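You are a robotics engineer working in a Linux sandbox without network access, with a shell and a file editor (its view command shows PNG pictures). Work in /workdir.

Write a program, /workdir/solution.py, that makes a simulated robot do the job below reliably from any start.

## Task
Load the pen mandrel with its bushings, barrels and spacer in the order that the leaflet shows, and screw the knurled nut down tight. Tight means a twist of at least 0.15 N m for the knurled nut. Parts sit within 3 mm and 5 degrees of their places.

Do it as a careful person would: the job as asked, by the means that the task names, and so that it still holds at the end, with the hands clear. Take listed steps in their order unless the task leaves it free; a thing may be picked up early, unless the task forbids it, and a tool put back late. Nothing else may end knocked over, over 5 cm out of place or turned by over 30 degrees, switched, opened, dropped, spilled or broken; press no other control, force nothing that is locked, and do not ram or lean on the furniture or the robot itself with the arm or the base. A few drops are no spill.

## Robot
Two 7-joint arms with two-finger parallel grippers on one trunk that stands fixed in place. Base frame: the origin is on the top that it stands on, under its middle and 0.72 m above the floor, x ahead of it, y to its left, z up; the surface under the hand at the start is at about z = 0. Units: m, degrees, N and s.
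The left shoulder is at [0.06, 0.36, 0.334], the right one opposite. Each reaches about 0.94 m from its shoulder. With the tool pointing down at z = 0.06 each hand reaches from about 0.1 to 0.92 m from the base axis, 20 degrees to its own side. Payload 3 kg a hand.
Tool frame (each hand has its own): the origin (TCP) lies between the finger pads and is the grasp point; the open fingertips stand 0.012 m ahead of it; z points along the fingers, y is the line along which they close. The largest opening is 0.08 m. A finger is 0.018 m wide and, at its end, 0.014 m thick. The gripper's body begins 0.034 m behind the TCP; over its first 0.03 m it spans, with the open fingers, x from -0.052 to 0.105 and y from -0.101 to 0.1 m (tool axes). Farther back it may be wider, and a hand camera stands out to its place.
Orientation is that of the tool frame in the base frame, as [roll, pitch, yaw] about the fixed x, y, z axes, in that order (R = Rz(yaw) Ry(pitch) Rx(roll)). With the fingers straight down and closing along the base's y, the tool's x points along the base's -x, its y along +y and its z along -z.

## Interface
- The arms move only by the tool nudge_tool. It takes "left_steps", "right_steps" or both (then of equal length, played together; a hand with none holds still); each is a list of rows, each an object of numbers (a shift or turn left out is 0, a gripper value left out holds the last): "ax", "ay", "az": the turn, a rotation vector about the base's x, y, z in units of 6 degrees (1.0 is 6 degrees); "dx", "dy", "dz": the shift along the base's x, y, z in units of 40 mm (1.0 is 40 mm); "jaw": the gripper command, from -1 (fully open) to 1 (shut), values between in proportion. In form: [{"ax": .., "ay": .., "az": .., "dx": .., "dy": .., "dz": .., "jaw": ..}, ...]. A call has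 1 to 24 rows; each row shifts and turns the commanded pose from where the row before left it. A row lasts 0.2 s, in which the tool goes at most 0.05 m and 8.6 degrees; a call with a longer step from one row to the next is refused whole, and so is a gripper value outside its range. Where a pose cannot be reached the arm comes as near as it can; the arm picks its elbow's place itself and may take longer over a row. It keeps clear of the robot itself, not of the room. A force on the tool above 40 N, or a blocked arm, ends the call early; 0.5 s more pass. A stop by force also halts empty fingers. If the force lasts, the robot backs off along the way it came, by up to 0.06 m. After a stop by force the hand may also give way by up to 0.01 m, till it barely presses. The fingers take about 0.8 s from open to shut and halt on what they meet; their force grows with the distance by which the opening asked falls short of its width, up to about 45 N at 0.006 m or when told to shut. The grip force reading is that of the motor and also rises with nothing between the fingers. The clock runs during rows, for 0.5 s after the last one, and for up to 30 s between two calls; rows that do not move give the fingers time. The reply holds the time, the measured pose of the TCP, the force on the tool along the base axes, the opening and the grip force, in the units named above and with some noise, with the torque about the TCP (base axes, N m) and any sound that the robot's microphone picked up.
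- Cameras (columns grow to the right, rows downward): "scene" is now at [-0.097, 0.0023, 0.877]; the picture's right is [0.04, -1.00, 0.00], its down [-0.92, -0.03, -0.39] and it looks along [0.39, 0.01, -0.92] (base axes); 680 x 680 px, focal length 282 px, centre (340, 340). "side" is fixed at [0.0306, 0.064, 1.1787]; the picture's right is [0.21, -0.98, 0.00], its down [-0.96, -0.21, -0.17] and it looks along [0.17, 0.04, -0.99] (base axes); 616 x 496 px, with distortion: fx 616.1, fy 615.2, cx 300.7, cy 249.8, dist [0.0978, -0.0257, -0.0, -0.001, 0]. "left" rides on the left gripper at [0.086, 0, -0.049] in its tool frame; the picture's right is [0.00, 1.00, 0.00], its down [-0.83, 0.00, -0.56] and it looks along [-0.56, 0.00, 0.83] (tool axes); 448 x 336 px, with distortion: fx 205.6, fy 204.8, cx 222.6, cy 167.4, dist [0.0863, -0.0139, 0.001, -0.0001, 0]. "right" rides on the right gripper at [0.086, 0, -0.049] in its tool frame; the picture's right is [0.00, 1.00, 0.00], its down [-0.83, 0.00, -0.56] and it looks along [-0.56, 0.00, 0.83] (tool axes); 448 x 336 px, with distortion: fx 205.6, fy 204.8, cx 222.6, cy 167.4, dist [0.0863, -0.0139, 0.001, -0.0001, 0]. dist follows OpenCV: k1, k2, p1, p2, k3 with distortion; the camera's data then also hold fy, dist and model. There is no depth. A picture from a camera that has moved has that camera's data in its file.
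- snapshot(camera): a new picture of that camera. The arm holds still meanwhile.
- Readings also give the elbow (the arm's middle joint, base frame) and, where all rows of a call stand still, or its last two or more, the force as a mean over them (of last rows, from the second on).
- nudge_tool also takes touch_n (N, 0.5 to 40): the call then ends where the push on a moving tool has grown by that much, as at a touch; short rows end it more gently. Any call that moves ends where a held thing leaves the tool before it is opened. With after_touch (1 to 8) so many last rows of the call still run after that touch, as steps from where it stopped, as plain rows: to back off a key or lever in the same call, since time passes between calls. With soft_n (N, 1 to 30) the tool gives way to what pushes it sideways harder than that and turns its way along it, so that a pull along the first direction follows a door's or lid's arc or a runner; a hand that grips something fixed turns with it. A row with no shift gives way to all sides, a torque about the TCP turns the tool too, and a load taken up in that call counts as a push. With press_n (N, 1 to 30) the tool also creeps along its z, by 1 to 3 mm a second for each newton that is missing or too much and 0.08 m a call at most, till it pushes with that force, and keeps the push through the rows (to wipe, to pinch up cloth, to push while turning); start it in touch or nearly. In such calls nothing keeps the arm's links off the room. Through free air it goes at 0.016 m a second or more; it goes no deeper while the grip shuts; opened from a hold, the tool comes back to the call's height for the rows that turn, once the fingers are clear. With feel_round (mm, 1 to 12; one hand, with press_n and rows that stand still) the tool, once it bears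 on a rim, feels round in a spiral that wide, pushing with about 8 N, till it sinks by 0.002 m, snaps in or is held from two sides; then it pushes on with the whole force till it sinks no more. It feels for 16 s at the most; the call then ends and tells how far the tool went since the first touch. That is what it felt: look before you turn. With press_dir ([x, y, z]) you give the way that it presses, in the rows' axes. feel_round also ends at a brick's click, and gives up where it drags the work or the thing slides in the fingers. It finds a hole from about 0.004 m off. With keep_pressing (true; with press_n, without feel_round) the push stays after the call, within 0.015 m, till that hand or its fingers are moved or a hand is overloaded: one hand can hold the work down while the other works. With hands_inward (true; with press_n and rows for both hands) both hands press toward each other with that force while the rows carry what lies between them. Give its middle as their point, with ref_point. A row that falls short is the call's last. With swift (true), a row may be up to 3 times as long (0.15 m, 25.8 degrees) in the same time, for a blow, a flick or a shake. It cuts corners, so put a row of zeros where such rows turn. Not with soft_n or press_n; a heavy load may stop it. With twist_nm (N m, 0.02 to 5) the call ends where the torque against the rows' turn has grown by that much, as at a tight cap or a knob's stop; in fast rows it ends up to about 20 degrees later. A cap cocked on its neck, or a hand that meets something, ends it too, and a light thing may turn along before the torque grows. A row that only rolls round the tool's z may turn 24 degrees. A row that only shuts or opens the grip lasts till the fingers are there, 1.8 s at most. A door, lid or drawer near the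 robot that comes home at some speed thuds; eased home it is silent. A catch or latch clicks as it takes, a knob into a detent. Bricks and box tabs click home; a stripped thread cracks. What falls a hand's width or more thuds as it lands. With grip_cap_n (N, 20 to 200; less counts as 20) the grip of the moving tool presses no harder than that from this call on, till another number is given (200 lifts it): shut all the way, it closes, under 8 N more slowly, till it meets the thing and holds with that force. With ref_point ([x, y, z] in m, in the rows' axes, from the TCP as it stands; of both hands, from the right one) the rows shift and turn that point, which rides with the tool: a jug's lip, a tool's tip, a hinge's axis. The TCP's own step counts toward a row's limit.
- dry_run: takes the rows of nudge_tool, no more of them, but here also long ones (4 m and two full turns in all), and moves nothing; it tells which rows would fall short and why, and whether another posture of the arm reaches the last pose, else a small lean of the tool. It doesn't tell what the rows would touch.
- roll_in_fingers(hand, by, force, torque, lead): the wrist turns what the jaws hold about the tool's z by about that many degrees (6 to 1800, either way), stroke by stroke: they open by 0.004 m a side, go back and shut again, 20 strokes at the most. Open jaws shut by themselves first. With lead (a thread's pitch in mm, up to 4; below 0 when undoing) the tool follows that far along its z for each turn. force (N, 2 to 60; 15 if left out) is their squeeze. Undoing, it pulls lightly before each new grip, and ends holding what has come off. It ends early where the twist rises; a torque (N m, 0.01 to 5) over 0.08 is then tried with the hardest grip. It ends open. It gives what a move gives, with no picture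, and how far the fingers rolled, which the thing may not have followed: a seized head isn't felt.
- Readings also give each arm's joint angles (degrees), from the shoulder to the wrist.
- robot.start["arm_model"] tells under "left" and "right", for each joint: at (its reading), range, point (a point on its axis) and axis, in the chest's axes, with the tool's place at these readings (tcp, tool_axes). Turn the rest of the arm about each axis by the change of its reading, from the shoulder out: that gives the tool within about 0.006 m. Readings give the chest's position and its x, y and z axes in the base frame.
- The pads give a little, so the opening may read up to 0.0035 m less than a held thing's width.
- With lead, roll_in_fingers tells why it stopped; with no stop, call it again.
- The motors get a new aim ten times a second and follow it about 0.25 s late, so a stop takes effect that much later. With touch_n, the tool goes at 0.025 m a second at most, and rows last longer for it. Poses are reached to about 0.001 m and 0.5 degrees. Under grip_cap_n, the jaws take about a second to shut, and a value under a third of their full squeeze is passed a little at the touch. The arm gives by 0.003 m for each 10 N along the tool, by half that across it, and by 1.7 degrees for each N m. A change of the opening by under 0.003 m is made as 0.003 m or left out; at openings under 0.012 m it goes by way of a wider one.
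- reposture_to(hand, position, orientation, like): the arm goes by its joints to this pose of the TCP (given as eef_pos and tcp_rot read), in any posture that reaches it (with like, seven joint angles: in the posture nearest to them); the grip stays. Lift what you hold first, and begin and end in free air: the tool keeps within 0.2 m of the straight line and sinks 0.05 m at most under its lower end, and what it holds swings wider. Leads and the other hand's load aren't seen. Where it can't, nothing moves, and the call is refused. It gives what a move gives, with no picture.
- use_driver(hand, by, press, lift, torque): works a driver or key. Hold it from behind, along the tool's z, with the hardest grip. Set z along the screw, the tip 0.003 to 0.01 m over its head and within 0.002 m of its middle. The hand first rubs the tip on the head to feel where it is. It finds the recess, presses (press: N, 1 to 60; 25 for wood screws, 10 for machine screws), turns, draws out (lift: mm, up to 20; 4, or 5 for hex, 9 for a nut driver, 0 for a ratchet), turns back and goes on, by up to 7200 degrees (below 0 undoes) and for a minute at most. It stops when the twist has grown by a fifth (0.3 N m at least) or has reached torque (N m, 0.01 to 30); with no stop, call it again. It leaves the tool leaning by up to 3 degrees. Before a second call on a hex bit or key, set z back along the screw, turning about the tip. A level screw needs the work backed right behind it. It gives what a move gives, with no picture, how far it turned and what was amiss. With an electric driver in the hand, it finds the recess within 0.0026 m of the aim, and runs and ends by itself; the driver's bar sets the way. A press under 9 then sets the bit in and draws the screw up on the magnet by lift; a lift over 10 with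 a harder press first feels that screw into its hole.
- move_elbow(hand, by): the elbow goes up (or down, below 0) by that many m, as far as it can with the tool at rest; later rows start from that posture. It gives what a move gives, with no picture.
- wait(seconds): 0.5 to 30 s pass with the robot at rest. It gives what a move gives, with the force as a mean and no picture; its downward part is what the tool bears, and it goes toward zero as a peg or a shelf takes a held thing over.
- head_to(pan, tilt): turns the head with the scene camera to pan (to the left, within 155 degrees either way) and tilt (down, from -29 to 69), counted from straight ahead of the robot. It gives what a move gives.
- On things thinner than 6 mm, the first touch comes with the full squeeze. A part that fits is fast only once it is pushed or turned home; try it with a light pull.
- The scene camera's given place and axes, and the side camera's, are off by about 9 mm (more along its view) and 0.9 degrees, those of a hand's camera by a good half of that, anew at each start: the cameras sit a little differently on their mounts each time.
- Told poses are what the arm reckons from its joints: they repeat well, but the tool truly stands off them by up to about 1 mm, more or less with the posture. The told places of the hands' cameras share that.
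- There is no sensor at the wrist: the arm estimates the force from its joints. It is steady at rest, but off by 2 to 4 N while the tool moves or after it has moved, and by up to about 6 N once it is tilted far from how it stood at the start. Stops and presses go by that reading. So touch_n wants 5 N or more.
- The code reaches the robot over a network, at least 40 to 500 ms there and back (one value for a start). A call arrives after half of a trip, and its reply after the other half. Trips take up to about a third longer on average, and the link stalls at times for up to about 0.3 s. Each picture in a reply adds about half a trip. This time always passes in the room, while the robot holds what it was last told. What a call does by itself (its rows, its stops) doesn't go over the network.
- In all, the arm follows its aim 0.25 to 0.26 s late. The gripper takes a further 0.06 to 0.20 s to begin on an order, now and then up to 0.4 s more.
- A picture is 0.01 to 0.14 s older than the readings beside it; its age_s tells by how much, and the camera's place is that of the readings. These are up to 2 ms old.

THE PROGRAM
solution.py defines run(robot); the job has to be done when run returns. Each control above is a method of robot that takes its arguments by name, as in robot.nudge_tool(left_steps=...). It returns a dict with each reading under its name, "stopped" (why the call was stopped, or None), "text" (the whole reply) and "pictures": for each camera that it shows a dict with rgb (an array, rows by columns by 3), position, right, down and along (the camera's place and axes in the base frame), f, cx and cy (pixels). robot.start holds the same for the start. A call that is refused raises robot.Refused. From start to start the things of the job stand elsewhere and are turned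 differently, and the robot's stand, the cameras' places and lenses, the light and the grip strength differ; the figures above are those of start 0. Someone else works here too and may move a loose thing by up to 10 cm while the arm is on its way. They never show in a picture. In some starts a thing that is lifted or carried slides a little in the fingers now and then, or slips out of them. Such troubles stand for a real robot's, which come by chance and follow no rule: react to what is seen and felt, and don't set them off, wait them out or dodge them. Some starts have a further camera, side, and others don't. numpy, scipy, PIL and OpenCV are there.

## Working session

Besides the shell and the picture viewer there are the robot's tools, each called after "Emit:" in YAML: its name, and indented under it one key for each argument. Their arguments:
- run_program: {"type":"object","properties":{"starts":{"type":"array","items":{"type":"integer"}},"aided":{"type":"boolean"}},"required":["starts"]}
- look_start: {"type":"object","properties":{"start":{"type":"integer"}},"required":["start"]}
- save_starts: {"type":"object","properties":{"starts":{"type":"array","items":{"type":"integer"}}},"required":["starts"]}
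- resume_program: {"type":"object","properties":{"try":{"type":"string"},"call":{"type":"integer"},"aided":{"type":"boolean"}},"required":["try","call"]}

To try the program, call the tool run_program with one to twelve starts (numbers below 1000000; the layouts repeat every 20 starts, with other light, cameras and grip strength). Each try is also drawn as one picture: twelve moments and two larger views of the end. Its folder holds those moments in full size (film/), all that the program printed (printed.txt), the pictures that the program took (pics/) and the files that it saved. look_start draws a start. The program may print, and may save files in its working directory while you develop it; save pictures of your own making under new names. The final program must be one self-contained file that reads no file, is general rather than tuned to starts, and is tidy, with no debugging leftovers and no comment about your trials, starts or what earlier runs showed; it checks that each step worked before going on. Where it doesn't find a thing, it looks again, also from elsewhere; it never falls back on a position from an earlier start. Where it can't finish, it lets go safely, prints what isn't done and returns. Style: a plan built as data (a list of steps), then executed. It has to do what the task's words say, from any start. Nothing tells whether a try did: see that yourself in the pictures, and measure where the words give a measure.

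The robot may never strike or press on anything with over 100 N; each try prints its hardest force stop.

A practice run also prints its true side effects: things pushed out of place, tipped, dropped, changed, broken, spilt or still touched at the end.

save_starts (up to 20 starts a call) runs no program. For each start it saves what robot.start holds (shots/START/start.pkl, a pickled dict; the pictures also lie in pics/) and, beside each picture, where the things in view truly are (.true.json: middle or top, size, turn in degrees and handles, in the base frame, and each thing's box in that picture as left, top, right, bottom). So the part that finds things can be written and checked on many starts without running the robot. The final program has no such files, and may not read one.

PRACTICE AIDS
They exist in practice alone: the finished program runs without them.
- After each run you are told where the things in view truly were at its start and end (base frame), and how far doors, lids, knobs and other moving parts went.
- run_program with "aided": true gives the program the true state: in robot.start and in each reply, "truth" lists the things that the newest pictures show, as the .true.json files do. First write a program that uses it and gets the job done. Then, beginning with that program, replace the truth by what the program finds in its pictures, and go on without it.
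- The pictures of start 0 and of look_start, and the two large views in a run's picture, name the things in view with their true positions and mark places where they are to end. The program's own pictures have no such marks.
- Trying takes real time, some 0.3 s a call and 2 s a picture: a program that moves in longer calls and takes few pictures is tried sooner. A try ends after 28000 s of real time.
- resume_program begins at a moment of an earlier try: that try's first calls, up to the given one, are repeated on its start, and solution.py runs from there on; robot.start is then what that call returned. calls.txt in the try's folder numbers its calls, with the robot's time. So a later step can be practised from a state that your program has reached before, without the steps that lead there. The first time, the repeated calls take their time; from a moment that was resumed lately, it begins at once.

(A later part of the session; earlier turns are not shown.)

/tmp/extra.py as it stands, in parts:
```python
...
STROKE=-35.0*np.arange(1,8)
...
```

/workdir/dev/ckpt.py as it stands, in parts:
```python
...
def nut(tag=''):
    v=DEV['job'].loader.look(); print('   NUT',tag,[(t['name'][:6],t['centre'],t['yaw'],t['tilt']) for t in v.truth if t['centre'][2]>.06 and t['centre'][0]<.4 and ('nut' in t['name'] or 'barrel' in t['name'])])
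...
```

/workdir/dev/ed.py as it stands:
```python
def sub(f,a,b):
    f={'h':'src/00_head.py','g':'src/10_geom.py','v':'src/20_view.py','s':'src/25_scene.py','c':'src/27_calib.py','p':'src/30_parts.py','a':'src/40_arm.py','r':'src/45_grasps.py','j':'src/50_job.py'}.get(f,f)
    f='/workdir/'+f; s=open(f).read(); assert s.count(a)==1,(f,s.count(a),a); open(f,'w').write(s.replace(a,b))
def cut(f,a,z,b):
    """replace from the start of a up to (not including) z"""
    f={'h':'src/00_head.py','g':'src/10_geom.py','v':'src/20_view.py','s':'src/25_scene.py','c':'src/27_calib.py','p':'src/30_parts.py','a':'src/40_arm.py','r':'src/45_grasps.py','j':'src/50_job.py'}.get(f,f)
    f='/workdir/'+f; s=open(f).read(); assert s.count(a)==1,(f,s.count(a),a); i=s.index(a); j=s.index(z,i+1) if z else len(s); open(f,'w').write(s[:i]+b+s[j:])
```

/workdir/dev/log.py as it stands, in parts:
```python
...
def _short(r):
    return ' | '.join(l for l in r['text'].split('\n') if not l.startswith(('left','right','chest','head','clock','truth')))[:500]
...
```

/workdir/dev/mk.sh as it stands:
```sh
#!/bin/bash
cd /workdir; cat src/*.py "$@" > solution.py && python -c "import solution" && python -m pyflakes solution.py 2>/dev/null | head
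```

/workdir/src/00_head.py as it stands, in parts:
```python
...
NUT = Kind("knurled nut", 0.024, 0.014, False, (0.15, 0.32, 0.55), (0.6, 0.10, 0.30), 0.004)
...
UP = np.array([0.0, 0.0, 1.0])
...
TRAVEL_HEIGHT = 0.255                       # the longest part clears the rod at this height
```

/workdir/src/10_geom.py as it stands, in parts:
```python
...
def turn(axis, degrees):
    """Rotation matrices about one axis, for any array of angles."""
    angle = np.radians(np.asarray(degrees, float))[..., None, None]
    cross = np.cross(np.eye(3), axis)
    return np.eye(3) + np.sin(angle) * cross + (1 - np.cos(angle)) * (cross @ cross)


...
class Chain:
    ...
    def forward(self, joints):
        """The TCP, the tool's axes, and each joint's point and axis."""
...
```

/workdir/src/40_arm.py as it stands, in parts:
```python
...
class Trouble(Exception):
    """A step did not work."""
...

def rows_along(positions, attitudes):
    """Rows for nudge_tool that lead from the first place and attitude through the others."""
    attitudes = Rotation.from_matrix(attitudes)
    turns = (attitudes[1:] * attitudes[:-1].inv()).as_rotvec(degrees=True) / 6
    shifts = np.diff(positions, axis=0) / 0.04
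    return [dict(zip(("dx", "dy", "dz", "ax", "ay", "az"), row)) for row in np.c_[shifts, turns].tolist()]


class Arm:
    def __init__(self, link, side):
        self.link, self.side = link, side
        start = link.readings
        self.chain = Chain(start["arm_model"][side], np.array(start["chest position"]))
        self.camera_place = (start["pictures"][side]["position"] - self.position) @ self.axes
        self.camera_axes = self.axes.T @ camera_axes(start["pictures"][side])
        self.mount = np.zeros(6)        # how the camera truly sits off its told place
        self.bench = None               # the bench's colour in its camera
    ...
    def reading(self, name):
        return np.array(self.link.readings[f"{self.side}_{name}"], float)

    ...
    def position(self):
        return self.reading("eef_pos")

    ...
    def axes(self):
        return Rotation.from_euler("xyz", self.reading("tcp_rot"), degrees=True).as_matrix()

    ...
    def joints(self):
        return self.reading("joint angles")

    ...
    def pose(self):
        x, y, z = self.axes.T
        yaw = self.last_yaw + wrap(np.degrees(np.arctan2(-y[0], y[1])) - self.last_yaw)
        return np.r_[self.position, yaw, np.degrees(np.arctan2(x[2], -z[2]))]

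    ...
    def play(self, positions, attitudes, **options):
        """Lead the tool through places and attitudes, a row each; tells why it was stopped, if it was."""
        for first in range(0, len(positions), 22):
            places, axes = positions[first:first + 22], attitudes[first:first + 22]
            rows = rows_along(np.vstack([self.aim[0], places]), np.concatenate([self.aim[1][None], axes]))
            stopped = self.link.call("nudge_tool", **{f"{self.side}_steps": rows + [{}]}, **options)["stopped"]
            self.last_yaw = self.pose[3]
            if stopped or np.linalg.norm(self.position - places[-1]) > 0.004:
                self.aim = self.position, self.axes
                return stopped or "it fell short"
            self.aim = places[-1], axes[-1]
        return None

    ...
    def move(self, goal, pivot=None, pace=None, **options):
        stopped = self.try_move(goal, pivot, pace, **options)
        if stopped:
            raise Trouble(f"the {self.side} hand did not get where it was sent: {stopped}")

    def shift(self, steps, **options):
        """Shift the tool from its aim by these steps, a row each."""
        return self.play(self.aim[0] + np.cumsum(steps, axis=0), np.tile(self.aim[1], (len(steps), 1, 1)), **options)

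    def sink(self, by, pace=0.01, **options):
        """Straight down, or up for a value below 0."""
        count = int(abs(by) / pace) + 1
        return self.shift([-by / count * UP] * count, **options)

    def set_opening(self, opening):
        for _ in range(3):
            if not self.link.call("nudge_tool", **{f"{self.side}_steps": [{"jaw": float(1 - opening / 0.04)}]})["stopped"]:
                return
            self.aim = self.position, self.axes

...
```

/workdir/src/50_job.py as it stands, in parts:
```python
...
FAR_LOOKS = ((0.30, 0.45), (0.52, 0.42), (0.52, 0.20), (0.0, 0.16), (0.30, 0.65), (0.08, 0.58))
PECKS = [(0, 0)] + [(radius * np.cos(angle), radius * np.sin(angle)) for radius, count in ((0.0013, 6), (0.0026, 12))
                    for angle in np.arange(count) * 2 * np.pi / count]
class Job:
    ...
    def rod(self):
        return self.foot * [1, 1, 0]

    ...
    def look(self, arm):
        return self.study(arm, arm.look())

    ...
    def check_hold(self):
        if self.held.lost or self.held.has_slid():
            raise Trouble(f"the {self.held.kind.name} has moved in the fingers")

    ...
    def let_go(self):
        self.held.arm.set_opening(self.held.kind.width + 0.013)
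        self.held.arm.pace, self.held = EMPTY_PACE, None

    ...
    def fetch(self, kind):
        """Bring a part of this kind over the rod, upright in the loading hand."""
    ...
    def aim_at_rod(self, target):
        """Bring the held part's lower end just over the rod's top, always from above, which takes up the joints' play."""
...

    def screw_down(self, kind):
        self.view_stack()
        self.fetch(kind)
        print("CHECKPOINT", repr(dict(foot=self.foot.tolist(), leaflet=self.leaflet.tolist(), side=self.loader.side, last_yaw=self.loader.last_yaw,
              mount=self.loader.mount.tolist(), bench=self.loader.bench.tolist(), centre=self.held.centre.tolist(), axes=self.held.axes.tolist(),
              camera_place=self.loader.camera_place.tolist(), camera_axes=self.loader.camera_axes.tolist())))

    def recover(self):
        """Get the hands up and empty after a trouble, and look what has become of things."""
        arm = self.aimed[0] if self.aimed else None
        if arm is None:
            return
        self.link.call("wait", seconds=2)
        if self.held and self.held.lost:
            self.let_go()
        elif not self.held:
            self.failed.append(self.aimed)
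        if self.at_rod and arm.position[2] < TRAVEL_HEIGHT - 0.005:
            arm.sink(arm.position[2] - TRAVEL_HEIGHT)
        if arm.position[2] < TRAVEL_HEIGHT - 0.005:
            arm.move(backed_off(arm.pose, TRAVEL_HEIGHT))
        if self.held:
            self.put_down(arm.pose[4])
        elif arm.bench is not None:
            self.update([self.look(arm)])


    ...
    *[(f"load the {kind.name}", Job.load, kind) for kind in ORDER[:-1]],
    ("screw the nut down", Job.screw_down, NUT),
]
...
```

```bash
cd /workdir; cat runs/*/printed.txt | grep -oE "(stopped|fell|falls|short|could not)[^|]*" | sed -E 's/[0-9.]+/N/g' | sort | uniq -c | sort -rn | cut -c1-260 | head -20; grep -E "HELD" runs/023_start0/printed.txt | head -3;  grep -E "HELD" runs/015_start0/printed.txt | tail -3
cat > /tmp/body.py <<'EOF'
def body(job,arm,robot):
    def go(rows,**k):
        r=robot.nudge_tool(right_steps=rows,**k); print(np.array(r['right_eef_pos']),r['right_tcp_rot'],r['right_joint angles'],r['stopped'],'||',_short(r))
    go([dict(dz=1)]*2+[{}])
    go([dict(dy=-1)]*10+[{}])
    go([dict(dy=-1.2)]*22+[{}])
    go([dict(dy=-1.2)]*8+[{}])
    go([dict(dy=1)]+[{}])
    go([dict(dy=1)]+[{}])
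    print('.'*200)
EOF
python dev/ckpt.py 015_start0 /tmp/body.py
```

```text
     32 stopped in row N (left hand): the held thing left the tool; the commanded pose is now the measured one
     17 fell short
     13 stopped in row N (right hand): the held thing left the tool; the commanded pose is now the measured one
     10 short ', [N, N, N], N, N), ('knurle', [N, N, N], -N, N)]
      9 short maple barrel
      8 stopped in row N (right hand): the force on the tool changed by as much as was asked; the commanded pose now lies on the row's line, as far along as the tool got"]
      8 stopped in row N (right hand): the force on the tool changed by as much as was asked; the commanded pose now lies on the row's line, as far along as the tool got
      6 stopped}")
      6 short', [N, N, N], N, N), ('steel', [N, -N, N], N, N), ('mandr', [N, N, N], -N, N), ('knurl', [N, N, N], N, N)]
      6 short ', [N, N, N], N, N), ('knurle', [N, N, N], N, N)]
      5 short', [N, N, N], -N, N), ('steel', [N, N, N], -N, N), ('space', [N, -N, N], N, N), ('knurl', [N, -N, N], -N, N)]
      4 short', [N, N, N], N, N), ('steel', [N, -N, N], -N, N), ('space', [N, -N, N], N, N), ('knurl', [N, -N, N], N, N)]
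      3 stopped': None, 'clock': N, 'fingers rolled': N, 'strokes': N}
      3 stopped in row N (left hand): the force on the tool passed its limit at N N (the readings are from after the stop); the commanded pose is now the measured one
      3 stopped in row N (left hand): the force on the tool changed by as much as was asked; the commanded pose now lies on the row's line, as far along as the tool got
      3 short', [N, N, N], N, N), ('mandr', [N, N, N], -N, N), ('knurl', [N, N, N], N, N), ('pen m', [N, N, N], -N, N)]
      3 short', [N, N, N]), ('steel', [N, -N, N]), ('mandr', [N, N, N]), ('knurl', [N, N, N])]
      2 stopped in row N (right hand): the force on the tool passed its limit at N N (the readings are from after the stop); the commanded pose is now the measured one
      2 stopped in row N (right hand): the arm was blocked; the commanded pose is now the measured one
      2 stopped in row N (left hand): the arm was blocked (forearm on something outside); the commanded pose is now the measured one
      HELD [0.25, 0.15, 0.193] -49.0 0 off model mm [-1.7  0.3  0.7]
      HELD [0.25, 0.15, 0.192] 66.0 0 off model mm [-1.5 -0.3  1.2]
      HELD [0.25, 0.15, 0.192] 66.0 0 off model mm [-1.5 -0.3  1.2]
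      HELD [0.25, 0.15, 0.188] 166.0 0 off model mm [0.6 0.1 0.1]
      HELD [0.173, -0.064, 0.248] -161.0 1 off model mm [-0.6  0.2  0.6]
      HELD [0.251, 0.151, 0.249] 164.0 0 off model mm [-0.1 -0.1 -0.3]
```

Emit:
resume_program:
  try: "015_start0"
  call: 356
  aided: true

```text
start 0: the program ran to its end; ended at 665 s after 6 calls; force stops 0; side effects: pm nut is still touched; picture: runs/024_start0/film.png
truly, at the start (base frame, m): steel bushing middle [0.161, 0.152, 0.007], turned -148.0 degrees; long walnut barrel middle [0.128, -0.167, 0.027], turned 45.0 degrees; brass bushing middle [0.317, 0.338, 0.006], turned -6.0 degrees; short maple barrel middle [0.124, 0.26, 0.021], turned -130.0 degrees; steel bushing middle [0.334, 0.101, 0.007], turned -31.0 degrees; mandrel spacer middle [0.325, -0.069, 0.006], turned 131.0 degrees; knurled nut middle [0.174, -0.065, 0.007], turned -161.0 degrees; ash turning square middle [0.655, -0.07, 0.62], turned -85.0 degrees
truly, at the end (base frame, m): long walnut barrel middle [0.25, 0.15, 0.074], turned -91.0 degrees; short maple barrel middle [0.25, 0.15, 0.133], turned -89.0 degrees; mandrel spacer middle [0.25, 0.15, 0.174], turned 166.0 degrees; knurled nut middle [0.25, -1.03, 0.329], turned 154.0 degrees; walnut segment middle [0.22, -0.945, 0.011], turned -80.0 degrees; walnut segment middle [0.295, -0.945, 0.011], turned 85.0 degrees; maple segment middle [0.22, -0.86, 0.011], turned 110.0 degrees; maple segment middle [0.295, -0.86, 0.011], turned -75.0 degrees; press plate middle [0.27, -0.735, 0.014], turned -90.0 degrees
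[0.2506 0.151  0.3351] [179.9, 0.0, -104.8] [68.3, -0.5, 1.2, 118.7, 0.1, 61.8, -5.7] None || 
[ 0.2498 -0.2487  0.3342] [179.9, 0.0, -104.9] [51.7, -70.4, -17.6, 167.5, -16.6, 82.4, -27.2] None || 
[ 0.2502 -1.1109  0.334 ] [179.8, 0.1, -105.2] [88.2, -72.0, -92.9, 25.7, -79.5, 105.1, -140.0] None || 
[ 0.2499 -1.1109  0.3345] [-180.0, 0.1, -105.3] [88.2, -72.0, -92.8, 25.7, -79.4, 105.1, -139.9] None || 
[ 0.2502 -1.0711  0.3342] [-180.0, 0.1, -105.3] [67.0, -69.6, -89.1, 60.2, -72.4, 100.8, -125.6] None || 
[ 0.2501 -1.0308  0.3346] [-180.0, 0.1, -105.3] [57.9, -68.8, -85.9, 75.2, -70.2, 99.1, -119.2] None || 
........................................................................................................................................................................................................
real s 12
```

```bash
cd /workdir; cat > /tmp/e.py <<'EOF'
import sys; sys.path.insert(0,'dev')
from ed import *
sub('a',"places[-1]) > 0.004:","places[-1]) > 0.006:")
sub('a','''        count = int(abs(by) / pace) + 1
        return self.shift([-by / count * UP] * count, **options)
''','''        count, line = int(abs(by) / pace) + 1, self.aim[0][:2]
        stopped = self.shift([-by / count * UP] * count, **options)
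        if stopped and "touch_n" in options:        # a touch leaves the aim on the line
            self.aim = np.r_[line, self.aim[0][2]], self.aim[1]
        return stopped
''')
sub('j','''PECKS = [''','''STROKE = -35.0 * np.arange(1, 8)                                # the turns of one stroke on the nut
NUT_GRIP = 0.195                                                # the pads cover the nut all its way down
TIGHT = 0.15
PECKS = [''')
cut('j','''    def screw_down(self, kind):''','''    def recover(self):''','''    # -- the nut ---------------------------------------------------------------------------

    def wind_back(self, height):
        """Turn the loading hand back over the rod, till a stroke lies in the middle of its wrist's range."""
        arm = self.loader
        sense = np.sign(arm.chain.forward(arm.joints)[3][6, 2])
        yaw = arm.pose[3] + sense * (arm.chain.limits[6].mean() - arm.joints[6]) - STROKE[-1] / 2
        arm.move(np.r_[self.rod[:2], height, yaw, 0])

    def stroke(self):
        """Turn the gripped nut clockwise about the rod; gives the mean twist that was felt against it."""
        arm, twists = self.loader, []
        offset, yaw = arm.aim[0] - self.rod, arm.pose[3]
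        for angle in STROKE:
            arm.move(np.r_[self.rod + turn(UP, angle) @ offset, yaw + angle, 0])
            twists.append(arm.reading("torque")[2])
        print("   twists", np.array(twists), np.mean(twists).round(3), arm.reading("finger_force"), arm.joints)
        return np.mean(twists)

    def start_nut(self):
        """Press the nut lightly on the rod, turn it, and try with a light pull whether the thread has caught."""
        arm = self.loader
        self.fetch(NUT)
        self.catch_thread()

    def catch_thread(self):
        arm = self.loader
        self.wind_back(TRAVEL_HEIGHT)
        self.check_hold()
        self.aim_at_rod(self.rod)
        arm.sink(0.012, pace=0.002, touch_n=8)
        arm.sink(0.0012)
        self.idle_twist = self.stroke()
        height = arm.position[2]
        arm.sink(-0.004)
        if self.held.lost or arm.position[2] > height + 0.0015:
            raise Trouble("the nut has not caught the thread")
        arm.sink(0.003)
        self.let_go()

    def tighten(self):
        arm, twists = self.loader, []
        for _ in range(16):
            self.wind_back(NUT_GRIP)
            arm.look()
            arm.set_opening(0)
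            twists.append(self.stroke() - self.idle_twist)
            arm.set_opening(NUT.width + 0.013)
            if len(twists) > 1 and min(twists[-2:]) > TIGHT:
                return
        raise Trouble("the nut does not get tight")

''')
sub('j','''    ("screw the nut down", Job.screw_down, NUT),''','''    ("start the nut on the thread", Job.start_nut),
    ("screw the nut down tight", Job.tighten),''')
EOF
python /tmp/e.py; cat > /tmp/body.py <<'EOF'
def body(job,arm,robot):
    job.catch_thread(); nut('caught')
    s=job.stroke
    def stroke():
        r=s(); nut(); return r
    job.stroke=stroke
    job.tighten()
    arm.sink(-0.06); arm.look()
    print('.'*1500)
EOF
python dev/ckpt.py 015_start0 /tmp/body.py
```

```text
(no output)
```

Emit:
resume_program:
  try: "015_start0"
  call: 356
  aided: true

```text
start 0: the program crashed; ended at 911 s after 130 calls; force stops 0; side effects: pm nut is still touched; picture: runs/025_start0/film.png
truly, at the start (base frame, m): steel bushing middle [0.161, 0.152, 0.007], turned -148.0 degrees; long walnut barrel middle [0.128, -0.167, 0.027], turned 45.0 degrees; brass bushing middle [0.317, 0.338, 0.006], turned -6.0 degrees; short maple barrel middle [0.124, 0.26, 0.021], turned -130.0 degrees; steel bushing middle [0.334, 0.101, 0.007], turned -31.0 degrees; mandrel spacer middle [0.325, -0.069, 0.006], turned 131.0 degrees; knurled nut middle [0.174, -0.065, 0.007], turned -161.0 degrees; ash turning square middle [0.655, -0.07, 0.62], turned -85.0 degrees
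truly, at the end (base frame, m): long walnut barrel middle [0.25, 0.15, 0.074], turned -91.0 degrees; brass bushing middle [0.25, 0.15, 0.107], turned -61.0 degrees; short maple barrel middle [0.25, 0.15, 0.133], turned -89.0 degrees; steel bushing middle [0.25, 0.15, 0.161], turned 14.0 degrees; mandrel spacer middle [0.25, 0.15, 0.174], turned 165.0 degrees; knurled nut middle [0.25, 0.15, 0.187], turned -56.0 degrees; pen mandrel leaflet middle [0.594, 0.052, 0.133], turned -93.0 degrees
 0.0, -46.9] F [7.2, 3.3, 0.1] Tz 0.03 w 0.0226 t 887.4 
  119 nudg r stroke [249.7, 151.5, 192.1] [-179.8, 0.0, -81.9] F [9.8, 4.4, 0.2] Tz 0.02 w 0.0226 t 889.4 
  120 nudg r stroke [250.4, 151.5, 192.1] [-179.9, 0.0, -116.9] F [11.8, 2.0, -1.0] Tz 0.0 w 0.0226 t 891.5 
  121 nudg r stroke [250.9, 151.0, 192.1] [179.9, 0.1, -151.7] F [12.6, 3.5, -0.7] Tz -0.11 w 0.0226 t 893.5 
  122 nudg r stroke [249.8, 150.6, 192.1] [179.9, -0.1, 173.6] F [11.6, 1.7, -0.5] Tz 0.28 w 0.0226 t 895.6 
   twists [ 0.01 -0.03  0.03  0.02  0.   -0.11  0.28] 0.029 44.8 [ 65.3  10.5   4.3 127.6  -1.   41.9  76.7]
   NUT  [('long w', [0.25, 0.15, 0.074], -91.0, 180), ('short ', [0.25, 0.15, 0.133], -89.0, 0), ('knurle', [0.25, 0.15, 0.187], -48.0, 0)]
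  124 nudg r tighten [249.8, 150.5, 191.9] [179.9, -0.1, 173.5] F [2.4, -0.7, -0.7] Tz -0.03 w 0.0368 t 897.2 
  125 nudg r wind_back [245.4, 150.7, 191.5] [180.0, -0.4, -32.7] F [1.5, 0.7, -1.1] Tz -0.03 w 0.0368 t 902.4 
  126 nudg r wind_back [245.4, 151.0, 192.9] [-180.0, -0.3, 58.4] F [1.4, 1.1, 0.9] Tz -0.1 w 0.0368 t 905.9 
  128 nudg r tighten [248.8, 149.2, 193.0] [-180.0, -0.2, 58.0] F [8.4, -5.2, 0.7] Tz -0.25 w 0.0226 t 907.1 
  129 nudg r stroke [247.6, 149.5, 192.7] [180.0, -0.2, 23.7] F [5.9, -1.8, -0.4] Tz 0.02 w 0.0226 t 909.2 
  130 nudg r stroke [244.1, 151.5, 192.7] [-179.9, 0.0, -11.0] F [1.4, 1.7, 2.2] Tz 0.12 w 0.0226 t 911.2 
real s 280
Traceback (most recent call last):
  File "solution.py", line 1588, in run
    try: _run(robot)
         ~~~~^^^^^^^
  File "solution.py", line 1603, in _run
    body(job,arm,robot)
    ~~~~^^^^^^^^^^^^^^^
  File "solution.py", line 1612, in body
    job.tighten()
    ~~~~~~~~~~~^^
  File "solution.py", line 1492, in tighten
    twists.append(self.stroke() - self.idle_twist)
                  ~~~~~~~~~~~^^
  File "solution.py", line 1610, in stroke
    r=s(); nut(); return r
  File "solution.py", line 1460, in stroke
    arm.move(np.r_[self.rod + turn(UP, angle) @ offset, yaw + angle, 0])
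    ~~~~~~~~^^^^^^^^^^^^^^^^^^^^^^^^^^^^^^^^^^^^^^^^^^^^^^^^^^^^^^^^^^^^
  File "solution.py", line 857, in move
    raise Trouble(f"the {self.side} hand did not get where it was sent: {stopped}")
<run_path>.Trouble: the right hand did not get where it was sent: it fell short
```

```bash
cd /workdir; grep -E "twists|NUT|stopped|heard" runs/025_start0/printed.txt | sed -E "s/'long w', \[[0-9.]+, [-0-9.]+, //; s/'short ', \[[0-9.]+, [-0-9.]+, //" | cut -c1-200; python dev/ckpt.py 015_start3 /tmp/body.py
```

```text
    8 nudg r catch_thread touch_n=8 [249.8, 150.7, 198.8] [-180.0, 0.1, 56.6] F [0.0, -0.1, 0.2] Tz 0.17 w 0.0232 t 672.3 stopped in row 6 (right hand): the force on the tool changed by as much as was
   twists [0.1  0.11 0.04 0.07 0.16 0.18 0.17] 0.119 44.8 [ 77.3  10.   -7.7 127.4   1.8  42.7  76.5]
   NUT caught [(0.074], -91.0, 180), (0.133], -89.0, 0), ('knurle', [0.25, 0.15, 0.192], 81.0, 0)]
   twists [ 0.02 -0.04  0.01  0.04  0.02 -0.06 -0.06] -0.01 44.9 [ 77.9  10.4  -8.2 127.6   2.1  42.2  77.1]
   NUT  [(0.074], -91.0, 180), (0.133], -89.0, 0), ('knurle', [0.25, 0.15, 0.191], -164.0, 0)]
   twists [ 0.01  0.1  -0.07  0.01  0.06 -0.07 -0.01] 0.004 44.8 [ 74.   10.3  -4.4 127.6   1.1  42.1  78. ]
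   NUT  [(0.074], -91.0, 180), (0.133], -89.0, 0), ('knurle', [0.25, 0.15, 0.191], -51.0, 0)]
   twists [-0.02 -0.05  0.02  0.    0.    0.02  0.01] -0.003 45.3 [ 71.   10.4  -1.4 127.7   0.1  41.7  77.8]
   NUT  [(0.074], -91.0, 180), (0.133], -89.0, 0), ('knurle', [0.25, 0.15, 0.19], 65.0, 0)]
   twists [ 0.07 -0.11  0.    0.08  0.06 -0.06  0.05] 0.013 44.8 [ 68.6  10.3   0.9 127.5  -0.3  42.2  77.1]
   NUT  [(0.074], -91.0, 180), (0.133], -89.0, 0), ('knurle', [0.25, 0.15, 0.189], -175.0, 0)]
   twists [ 0.02  0.01  0.06  0.04 -0.06  0.03  0.08] 0.026 44.9 [ 67.7  10.3   1.9 127.7  -0.3  41.8  77.3]
   NUT  [(0.074], -91.0, 180), (0.133], -89.0, 0), ('knurle', [0.25, 0.15, 0.189], -55.0, 0)]
   twists [-0.02 -0.08  0.1   0.01 -0.02  0.08 -0.03] 0.006 45.3 [ 65.8  10.3   3.7 127.4  -0.9  42.3  77.2]
   NUT  [(0.074], -91.0, 180), (0.133], -89.0, 0), ('knurle', [0.25, 0.15, 0.188], 66.0, 0)]
   twists [ 0.01 -0.02 -0.06  0.03  0.   -0.14  0.04] -0.02 45.1 [ 65.6  10.4   3.9 127.5  -1.2  42.   77.3]
   NUT  [(0.074], -91.0, 180), (0.133], -89.0, 0), ('knurle', [0.25, 0.15, 0.187], -174.0, 0)]
   twists [ 0.01 -0.03  0.03  0.02  0.   -0.11  0.28] 0.029 44.8 [ 65.3  10.5   4.3 127.6  -1.   41.9  76.7]
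   NUT  [(0.074], -91.0, 180), (0.133], -89.0, 0), ('knurle', [0.25, 0.15, 0.187], -48.0, 0)]
    twists.append(self.stroke() - self.idle_twist)
    raise Trouble(f"the {self.side} hand did not get where it was sent: {stopped}")
```

Emit:
resume_program:
  try: "015_start3"
  call: 382
  aided: true

```text
start 3: the program crashed; ended at 909 s after 129 calls; force stops 0; side effects: pm nut is still touched; picture: runs/026_start3/film.png
truly, at the start (base frame, m): steel bushing middle [0.223, 0.164, 0.007], turned -77.0 degrees; long walnut barrel middle [0.12, -0.224, 0.027], turned 32.0 degrees; brass bushing middle [0.301, 0.042, 0.006], turned 175.0 degrees; short maple barrel middle [0.15, 0.26, 0.021], turned 148.0 degrees; steel bushing middle [0.279, -0.192, 0.007], turned -22.0 degrees; mandrel spacer middle [0.465, -0.129, 0.006], turned -173.0 degrees; knurled nut middle [0.111, -0.066, 0.007], turned -10.0 degrees; ash turning square middle [0.605, -0.22, 0.62], turned -85.0 degrees; cedar turning square middle [0.605, -0.14, 0.62], turned -88.0 degrees; cherry turning square middle [0.605, 0.03, 0.62], turned -94.0 degrees; oak turning square middle [0.605, -0.05, 0.62], turned -91.0 degrees; pen mandrel leaflet middle [0.533, 0.129, 0.133], turned -79.0 degrees
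truly, at the end (base frame, m): steel bushing middle [0.2, 0.0, 0.161], turned -101.0 degrees; long walnut barrel middle [0.2, 0.0, 0.075], turned -46.0 degrees; brass bushing middle [0.2, 0.0, 0.107], turned -129.0 degrees; short maple barrel middle [0.2, 0.0, 0.133], turned 179.0 degrees; steel bushing middle [0.2, 0.0, 0.041], turned -25.0 degrees; mandrel spacer middle [0.2, 0.0, 0.174], turned -140.0 degrees; knurled nut middle [0.2, 0.0, 0.187], turned -9.0 degrees; pen mandrel leaflet middle [0.533, 0.129, 0.133], turned -79.0 degrees; ash turning square middle [0.605, -0.22, 0.62], turned -85.0 degrees
6.1] [179.8, 0.0, 43.1] F [-0.5, -12.0, 1.0] Tz -0.04 w 0.0226 t 885.0 
  118 nudg l stroke [200.2, 0.1, 196.0] [179.9, -0.3, 8.2] F [-2.2, -8.7, 1.9] Tz 0.03 w 0.0226 t 886.8 
  119 nudg l stroke [200.2, -0.1, 195.9] [179.9, -0.4, -26.6] F [-1.2, -10.3, 1.6] Tz -0.05 w 0.0226 t 888.9 
  120 nudg l stroke [199.2, 1.2, 195.8] [-180.0, -0.7, -61.6] F [-5.1, -7.5, -0.9] Tz 0.06 w 0.0231 t 890.9 
   twists [-0.17 -0.05  0.01 -0.04  0.03 -0.05  0.06] -0.03 26.6 [  86.2  -15.5  -18.7  158.    -8.4   36.3 -166.7]
   NUT  [('long w', [0.2, 0.0, 0.075], -46.0, 0), ('short ', [0.2, 0.0, 0.133], 179.0, 0), ('knurle', [0.2, 0.0, 0.187], -7.0, 0)]
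  122 nudg l tighten [199.2, 1.2, 195.7] [-180.0, -0.7, -61.6] F [0.4, 0.2, -0.9] Tz -0.03 w 0.037 t 892.5 
  123 nudg l wind_back [199.6, 4.1, 196.0] [-179.9, -0.6, 92.1] F [-0.9, -1.1, 1.9] Tz 0.01 w 0.037 t 897.7 
  124 nudg l wind_back [199.7, 4.4, 196.0] [179.9, 0.0, -177.2] F [-1.9, -0.7, -0.6] Tz -0.06 w 0.037 t 901.1 
  126 nudg l tighten [199.8, 0.0, 197.8] [-179.7, 0.2, -177.3] F [-0.8, -15.3, 0.3] Tz 0.02 w 0.0228 t 902.5 
  127 nudg l stroke [199.1, 0.6, 198.3] [-179.2, 0.1, 148.0] F [-6.2, -12.1, 5.6] Tz 0.18 w 0.0231 t 904.5 
  128 nudg l stroke [198.6, 3.4, 198.0] [-179.8, 0.2, 113.1] F [-5.7, -4.6, 2.9] Tz 0.1 w 0.0232 t 906.6 
  129 nudg l stroke [201.9, 8.7, 197.7] [179.9, -0.4, 78.6] F [6.7, 14.9, 9.0] Tz 0.33 w 0.0226 t 908.6 
real s 263
Traceback (most recent call last):
  File "solution.py", line 1588, in run
    try: _run(robot)
         ~~~~^^^^^^^
  File "solution.py", line 1603, in _run
    body(job,arm,robot)
    ~~~~^^^^^^^^^^^^^^^
  File "solution.py", line 1612, in body
    job.tighten()
    ~~~~~~~~~~~^^
  File "solution.py", line 1492, in tighten
    twists.append(self.stroke() - self.idle_twist)
                  ~~~~~~~~~~~^^
  File "solution.py", line 1610, in stroke
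    r=s(); nut(); return r
  File "solution.py", line 1460, in stroke
    arm.move(np.r_[self.rod + turn(UP, angle) @ offset, yaw + angle, 0])
    ~~~~~~~~^^^^^^^^^^^^^^^^^^^^^^^^^^^^^^^^^^^^^^^^^^^^^^^^^^^^^^^^^^^^
  File "solution.py", line 857, in move
    raise Trouble(f"the {self.side} hand did not get where it was sent: {stopped}")
<run_path>.Trouble: the left hand did not get where it was sent: it fell short
```

```bash
cd /workdir; grep -E "twists|NUT|stopped|heard" runs/026_start3/printed.txt | sed -E "s/'long w', \[[0-9.]+, [-0-9.]+, //; s/'short ', \[[0-9.]+, [-0-9.]+, //" | cut -c1-200
```

```text
    6 nudg l catch_thread touch_n=8 [199.3, -0.3, 198.3] [-179.9, -0.1, -173.2] F [2.4, -0.2, 0.9] Tz 0.16 w 0.0228 t 669.1 stopped in row 5 (left hand): the force on the tool changed by as much as wa
   twists [0.09 0.06 0.02 0.03 0.02 0.17 0.04] 0.061 26.5 [  91.2  -15.5  -23.8  156.8  -10.    38.3 -161.9]
   NUT caught [(0.074], -46.0, 0), (0.133], 179.0, 0), ('knurle', [0.2, 0.0, 0.192], 106.0, 0)]
   twists [ 0.    0.08  0.07 -0.02  0.   -0.09 -0.02] 0.003 27.0 [  89.1  -14.9  -21.7  157.3   -9.2   37.2 -167.3]
   NUT  [(0.074], -46.0, 0), (0.133], 179.0, 0), ('knurle', [0.2, 0.0, 0.191], -138.0, 0)]
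   twists [ 0.1  -0.11  0.01 -0.07  0.12  0.06  0.01] 0.017 27.2 [  87.7  -14.6  -20.1  157.4   -8.5   37.  -167.9]
   NUT  [(0.074], -46.0, 0), (0.133], 179.0, 0), ('knurle', [0.2, 0.0, 0.191], -19.0, 0)]
   twists [-0.01  0.05 -0.01 -0.06 -0.08  0.03 -0.01] -0.013 27.0 [  88.9  -15.1  -21.5  157.4   -9.    37.4 -167.2]
   NUT  [(0.074], -46.0, 0), (0.133], 179.0, 0), ('knurle', [0.2, 0.0, 0.19], 103.0, 0)]
   twists [ 0.08  0.05 -0.01 -0.04  0.04  0.03  0.05] 0.029 26.7 [  87.7  -15.   -20.2  157.6   -8.6   36.9 -168.1]
   NUT  [(0.074], -46.0, 0), (0.133], 179.0, 0), ('knurle', [0.2, 0.0, 0.189], -138.0, 0)]
   twists [-0.08  0.    0.    0.05  0.05  0.08  0.06] 0.023 27.5 [  87.2  -14.6  -19.7  157.6   -8.5   36.4 -168. ]
   NUT  [(0.074], -46.0, 0), (0.133], 179.0, 0), ('knurle', [0.2, 0.0, 0.189], -19.0, 0)]
   twists [-0.04 -0.04  0.05  0.01 -0.08  0.03  0.03] -0.006 27.0 [  86.6  -14.7  -19.1  157.7   -8.1   36.4 -168. ]
   NUT  [(0.074], -46.0, 0), (0.133], 179.0, 0), ('knurle', [0.2, 0.0, 0.188], 102.0, 0)]
   twists [-0.1  -0.02 -0.02 -0.02 -0.1   0.03 -0.07] -0.043 27.1 [  86.1  -15.2  -18.6  157.8   -8.    36.5 -167.4]
   NUT  [(0.074], -46.0, 0), (0.133], 179.0, 0), ('knurle', [0.2, 0.0, 0.187], -137.0, 0)]
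   twists [-0.17 -0.05  0.01 -0.04  0.03 -0.05  0.06] -0.03 26.6 [  86.2  -15.5  -18.7  158.    -8.4   36.3 -166.7]
   NUT  [(0.075], -46.0, 0), (0.133], 179.0, 0), ('knurle', [0.2, 0.0, 0.187], -7.0, 0)]
    twists.append(self.stroke() - self.idle_twist)
    raise Trouble(f"the {self.side} hand did not get where it was sent: {stopped}")
```

```bash
cd /workdir; grep -E "^ +[0-9]+ nudg" runs/025_start0/printed.txt | sed -n '5,46p' | cut -c1-135
```

```text
    6 nudg r aim_at_rod touch_n=12 [251.0, 150.0, 204.7] [-180.0, 0.1, 56.6] F [1.8, 1.5, 0.2] Tz 0.13 w 0.0232 t 668.0 
    7 nudg r aim_at_rod touch_n=12 [250.9, 150.1, 204.4] [-180.0, 0.1, 56.6] F [1.4, -0.6, -0.4] Tz 0.14 w 0.0232 t 670.4 
    8 nudg r catch_thread touch_n=8 [249.8, 150.7, 198.8] [-180.0, 0.1, 56.6] F [0.0, -0.1, 0.2] Tz 0.17 w 0.0232 t 672.3 stopped in ro
    9 nudg r catch_thread [249.8, 150.7, 198.8] [-180.0, 0.1, 56.6] F [-2.6, -1.4, 2.6] Tz 0.16 w 0.0232 t 673.3 
   10 nudg r stroke [249.9, 150.5, 198.7] [-179.9, 0.1, 21.7] F [-1.4, 5.4, 1.1] Tz 0.1 w 0.0232 t 675.3 
   11 nudg r stroke [249.9, 150.4, 198.6] [-179.9, 0.1, -13.2] F [0.7, 0.8, 0.8] Tz 0.11 w 0.0232 t 677.3 
   12 nudg r stroke [249.8, 150.3, 198.5] [-179.9, 0.2, -48.1] F [1.6, 2.0, 2.8] Tz 0.04 w 0.0232 t 679.4 
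   13 nudg r stroke [249.7, 150.2, 198.4] [-179.9, 0.2, -83.2] F [1.3, -2.9, 3.4] Tz 0.07 w 0.0232 t 681.4 
   14 nudg r stroke [249.6, 150.3, 198.3] [180.0, 0.2, -118.3] F [-2.2, -4.7, 3.9] Tz 0.16 w 0.0232 t 683.4 
   15 nudg r stroke [249.7, 150.4, 198.1] [-180.0, 0.1, -153.3] F [-0.8, -7.9, 0.7] Tz 0.18 w 0.0232 t 685.4 
   16 nudg r stroke [249.7, 150.5, 198.0] [180.0, 0.1, 171.9] F [-3.6, -4.9, 4.4] Tz 0.17 w 0.0232 t 687.4 
   17 nudg r catch_thread [249.7, 150.5, 198.0] [180.0, 0.1, 171.9] F [-2.2, -1.2, -4.6] Tz 0.17 w 0.0232 t 688.4 
   18 nudg r catch_thread [249.7, 150.5, 198.0] [180.0, 0.1, 171.9] F [-2.9, -3.1, 0.0] Tz 0.17 w 0.0232 t 689.4 
   19 nudg r let_go [249.6, 150.5, 198.0] [180.0, 0.2, 171.9] F [1.8, 0.6, 0.2] Tz 0.18 w 0.0372 t 690.9 
   21 nudg r wind_back [249.2, 151.4, 196.0] [-179.9, -0.2, -34.8] F [1.4, -0.5, 1.9] Tz 0.0 w 0.0372 t 696.3 
   22 nudg r wind_back [250.0, 151.1, 194.5] [-180.0, 0.0, 56.0] F [1.1, 0.0, -0.4] Tz 0.01 w 0.0372 t 699.7 
   24 nudg r tighten [250.3, 150.9, 194.6] [-180.0, 0.0, 56.0] F [2.2, -0.8, -0.4] Tz 0.01 w 0.0228 t 700.9 
   25 nudg r stroke [250.5, 150.6, 194.5] [180.0, 0.0, 21.0] F [5.1, 1.2, -0.5] Tz 0.02 w 0.0228 t 702.9 
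   26 nudg r stroke [250.6, 150.5, 194.4] [-180.0, 0.0, -13.8] F [5.3, -3.2, -0.4] Tz -0.04 w 0.0228 t 704.9 
   27 nudg r stroke [250.4, 150.2, 194.3] [-179.9, 0.0, -48.9] F [3.8, -2.5, 0.8] Tz 0.01 w 0.0228 t 706.9 
   28 nudg r stroke [249.9, 149.7, 194.3] [-179.9, 0.1, -83.7] F [2.7, -3.8, -1.2] Tz 0.04 w 0.0228 t 708.9 
   29 nudg r stroke [249.5, 149.8, 194.2] [-179.9, 0.1, -119.0] F [3.1, -2.3, 0.0] Tz 0.02 w 0.0228 t 710.9 
   30 nudg r stroke [249.4, 150.3, 193.8] [-179.9, 0.1, -153.8] F [-1.1, -3.6, -0.3] Tz -0.06 w 0.0228 t 712.8 
   31 nudg r stroke [249.3, 150.7, 193.7] [-180.0, 0.1, 171.1] F [-1.2, 1.4, -0.6] Tz -0.06 w 0.0228 t 714.8 
   33 nudg r tighten [250.3, 150.7, 195.0] [-180.0, 0.1, 171.1] F [1.1, 1.1, -0.6] Tz -0.04 w 0.0368 t 716.0 
   34 nudg r wind_back [249.7, 150.7, 194.3] [-179.9, -0.2, -35.1] F [2.8, 2.3, -1.0] Tz -0.02 w 0.0368 t 721.2 
   35 nudg r wind_back [249.2, 151.0, 194.7] [179.8, 0.0, 55.9] F [1.0, 0.8, -0.6] Tz 0.05 w 0.0368 t 724.6 
   37 nudg r tighten [250.0, 150.6, 194.7] [-179.9, 0.2, 55.8] F [2.8, -0.5, -1.6] Tz 0.04 w 0.0226 t 726.0 
   38 nudg r stroke [250.0, 150.6, 194.6] [-179.8, 0.1, 21.0] F [5.9, 2.7, -1.1] Tz 0.01 w 0.0226 t 728.0 
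   39 nudg r stroke [250.0, 150.5, 194.5] [-179.7, 0.2, -14.0] F [5.5, 0.7, -0.8] Tz 0.1 w 0.0226 t 730.0 
   40 nudg r stroke [250.0, 150.6, 194.4] [-179.8, 0.0, -48.9] F [7.3, 2.6, -0.5] Tz -0.07 w 0.0226 t 732.0 
   41 nudg r stroke [250.0, 150.6, 194.3] [-179.9, -0.1, -84.1] F [5.0, -1.1, 0.3] Tz 0.01 w 0.0226 t 734.0 
   42 nudg r stroke [249.9, 150.6, 194.2] [179.8, 0.1, -119.1] F [7.7, -1.7, 1.7] Tz 0.06 w 0.0226 t 736.1 
   43 nudg r stroke [250.0, 150.6, 194.1] [179.8, 0.0, -154.1] F [4.5, -1.9, 1.2] Tz -0.07 w 0.0226 t 738.1 
   44 nudg r stroke [249.9, 150.6, 194.0] [-180.0, 0.1, 170.9] F [7.8, -0.4, -0.2] Tz -0.01 w 0.0226 t 740.1 
   46 nudg r tighten [249.9, 150.6, 193.9] [-180.0, 0.0, 171.0] F [2.0, 1.2, -0.2] Tz -0.03 w 0.0366 t 741.9 
   47 nudg r wind_back [247.2, 151.2, 193.4] [-179.9, -0.3, -38.9] F [1.9, 1.3, 0.1] Tz 0.01 w 0.0366 t 747.1 
   48 nudg r wind_back [247.4, 151.3, 193.0] [-180.0, 0.0, 56.9] F [0.6, 1.6, -0.1] Tz 0.02 w 0.0366 t 750.7 
   50 nudg r tighten [249.7, 150.2, 192.8] [179.9, 0.0, 56.6] F [5.2, -2.2, 0.2] Tz 0.06 w 0.0224 t 752.3 
   51 nudg r stroke [249.6, 150.3, 192.8] [180.0, 0.0, 22.0] F [9.5, -3.1, -0.4] Tz -0.02 w 0.0224 t 754.4 
   52 nudg r stroke [249.6, 150.6, 192.7] [-180.0, 0.0, -12.9] F [7.3, -0.4, 2.4] Tz -0.05 w 0.0224 t 756.4 
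   53 nudg r stroke [249.5, 150.9, 192.7] [-179.9, 0.0, -48.1] F [7.9, -0.5, 0.2] Tz 0.02 w 0.0224 t 758.4 
```

```bash
cd /workdir; cp /tmp/body.py /tmp/body_nut.py; cat > /tmp/body.py <<'EOF'
def body(job,arm,robot):
    def go(tag,rows,**k):
        r=robot.nudge_tool(right_steps=rows+[{}],**k); print(tag,np.array(r['right_eef_pos'])*1e3,r['right_tcp_rot'][2])
    go('start',[{}])
    for mm in (0.03,0.1,0.2):
        go('x %g *20'%mm,[dict(dx=mm/40)]*20)
        go('back',[dict(dx=-mm*20/40)])
        go('x %g *20 rot'%mm,[dict(dx=mm/40,az=1)]*20)
        go('back',[dict(dx=-mm*20/40)]+[dict(az=-1)]*20)
    for i in range(2):
        go('rot',[dict(az=1)]*20); go('back',[dict(az=-1)]*20)
EOF
python dev/ckpt.py 015_start0 /tmp/body.py
```

```text
(no output)
```

Emit:
resume_program:
  try: "015_start0"
  call: 356
  aided: true

```text
start 0: the program ran to its end; ended at 721 s after 17 calls; force stops 0; side effects: pm nut is still touched; picture: runs/027_start0/film.png
truly, at the start (base frame, m): steel bushing middle [0.161, 0.152, 0.007], turned -148.0 degrees; long walnut barrel middle [0.128, -0.167, 0.027], turned 45.0 degrees; brass bushing middle [0.317, 0.338, 0.006], turned -6.0 degrees; short maple barrel middle [0.124, 0.26, 0.021], turned -130.0 degrees; steel bushing middle [0.334, 0.101, 0.007], turned -31.0 degrees; mandrel spacer middle [0.325, -0.069, 0.006], turned 131.0 degrees; knurled nut middle [0.174, -0.065, 0.007], turned -161.0 degrees; ash turning square middle [0.655, -0.07, 0.62], turned -85.0 degrees
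truly, at the end (base frame, m): long walnut barrel middle [0.25, 0.15, 0.074], turned -91.0 degrees; short maple barrel middle [0.25, 0.15, 0.133], turned -89.0 degrees; steel bushing middle [0.25, 0.15, 0.161], turned 14.0 degrees; mandrel spacer middle [0.25, 0.15, 0.174], turned 166.0 degrees; knurled nut middle [0.25, 0.151, 0.247], turned 152.0 degrees; pen mandrel leaflet middle [0.594, 0.052, 0.133], turned -93.0 degrees
start [251.  150.9 254.6] -104.8
x 0.03 *20 [251.  150.9 254.5] -104.8
back [249.9 150.9 254.2] -104.8
x 0.03 *20 rot [249.9 151.2 254.2] 14.8
back [249.3 151.2 254.2] -104.8
x 0.1 *20 [251.2 151.  254.8] -105.2
back [248.9 151.1 254.7] -105.2
x 0.1 *20 rot [250.9 151.5 254.9] 14.9
back [249.3 151.  254.9] -104.9
x 0.2 *20 [253.3 150.9 254. ] -104.8
back [249.  150.5 254.5] -104.8
x 0.2 *20 rot [252.8 151.1 254.2] 14.7
back [249.3 151.1 254. ] -105.0
rot [249.4 151.2 254.9] 14.7
back [249.5 151.1 255. ] -105.0
rot [249.5 151.  254.6] 14.6
back [249.4 150.8 254.4] -104.8
real s 75
```

```bash
cd /workdir; cat > /tmp/e.py <<'EOF'
import sys; sys.path.insert(0,'dev')
from ed import *
cut('a','def rows_along(','class Arm:','''def rows_along(positions, attitudes):
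    """Rows for nudge_tool that lead from the first place and attitude through the others, and the
    attitude at their end. The robot drops very small steps, so they are whole tenths of a mm and a degree."""
    rows, reached = [], Rotation.from_matrix(attitudes[0])
    for shift, attitude in zip(np.diff(positions.round(4), axis=0), Rotation.from_matrix(attitudes[1:])):
        step = (attitude * reached.inv()).as_rotvec(degrees=True).round(1)
        reached = Rotation.from_rotvec(step, degrees=True) * reached
        rows.append(dict(zip(("dx", "dy", "dz", "ax", "ay", "az"), np.r_[shift / 0.04, step / 6].tolist())))
    return rows, reached.as_matrix()


''')
sub('a',"            rows = rows_along(","            rows, reached = rows_along(")
sub('a',"self.aim = places[-1], axes[-1]","self.aim = places[-1], reached")
EOF
python /tmp/e.py; cp /tmp/body_nut.py /tmp/body.py; sed -i 's/^    job.tighten()/    try: job.tighten()\n    except Trouble as t: print("RES",t)/' /tmp/body.py; sed -i 's/for _ in range(16):/for _ in range(14):/' src/50_job.py; python dev/ckpt.py 015_start3 /tmp/body.py
```

```text
(no output)
```

Emit:
resume_program:
  try: "015_start3"
  call: 382
  aided: true

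```text
start 3: the program ran to its end; ended at 1050 s after 200 calls; force stops 0; side effects: none; picture: runs/028_start3/film.png
truly, at the start (base frame, m): steel bushing middle [0.223, 0.164, 0.007], turned -77.0 degrees; long walnut barrel middle [0.12, -0.224, 0.027], turned 32.0 degrees; brass bushing middle [0.301, 0.042, 0.006], turned 175.0 degrees; short maple barrel middle [0.15, 0.26, 0.021], turned 148.0 degrees; steel bushing middle [0.279, -0.192, 0.007], turned -22.0 degrees; mandrel spacer middle [0.465, -0.129, 0.006], turned -173.0 degrees; knurled nut middle [0.111, -0.066, 0.007], turned -10.0 degrees; ash turning square middle [0.605, -0.22, 0.62], turned -85.0 degrees; cedar turning square middle [0.605, -0.14, 0.62], turned -88.0 degrees; cherry turning square middle [0.605, 0.03, 0.62], turned -94.0 degrees; oak turning square middle [0.605, -0.05, 0.62], turned -91.0 degrees; pen mandrel leaflet middle [0.533, 0.129, 0.133], turned -79.0 degrees
truly, at the end (base frame, m): steel bushing middle [0.2, 0.0, 0.161], turned -104.0 degrees; long walnut barrel middle [0.2, 0.0, 0.075], turned -49.0 degrees; brass bushing middle [0.2, 0.0, 0.107], turned -132.0 degrees; short maple barrel middle [0.2, 0.0, 0.133], turned 176.0 degrees; steel bushing middle [0.2, 0.0, 0.041], turned -27.0 degrees; mandrel spacer middle [0.2, 0.0, 0.174], turned -143.0 degrees; knurled nut middle [0.2, 0.0, 0.187], turned -17.0 degrees; pen mandrel leaflet middle [0.533, 0.129, 0.133], turned -79.0 degrees; ash turning square middle [0.605, -0.22, 0.62], turned -85.0 degrees
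9.7, 0.1, 78.8] F [-6.1, -2.2, -0.4] Tz 0.11 w 0.0231 t 1037.3 
  193 nudg l stroke [200.1, 0.1, 194.6] [-179.8, 0.3, 43.9] F [2.0, -1.9, 0.6] Tz -0.01 w 0.0232 t 1039.3 
  194 nudg l stroke [200.0, -0.0, 194.7] [-179.9, 0.2, 8.9] F [0.3, -0.2, 2.9] Tz 0.09 w 0.0232 t 1041.1 
  195 nudg l stroke [200.0, -0.2, 194.6] [-179.9, 0.2, -26.1] F [-0.9, -0.9, -0.3] Tz 0.05 w 0.0229 t 1042.9 
  196 nudg l stroke [199.9, -0.3, 194.7] [180.0, 0.1, -61.1] F [-1.4, -0.4, 0.7] Tz -0.01 w 0.0226 t 1045.5 
   twists [ 0.09  0.25  0.11 -0.01  0.09  0.05 -0.01] 0.081 26.6 [  85.7  -14.7  -18.   157.2   -7.5   37.1 -166.9]
   NUT  [('long w', [0.2, 0.0, 0.075], -49.0, 0), ('short ', [0.2, 0.0, 0.133], 176.0, 0), ('knurle', [0.2, 0.0, 0.187], -17.0, 0)]
  198 nudg l tighten [200.1, -0.7, 194.9] [180.0, 0.1, -61.1] F [-0.3, -0.3, -0.3] Tz -0.02 w 0.0367 t 1047.5 
RES the nut does not get tight
  199 nudg l [200.3, -0.2, 255.7] [180.0, 0.1, -61.1] F [-0.4, 1.2, -0.2] Tz -0.15 w 0.0367 t 1049.7 
....................................................................................................................................................................................................................................................................................................................................................................................................................................................................................................................................................................................................................................................................................................................................................................................................................................................................................................................................................................................................................................................................................................................................................................................................................................................................................................................................................................................................................................................................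........................................................................................
real s 412
```

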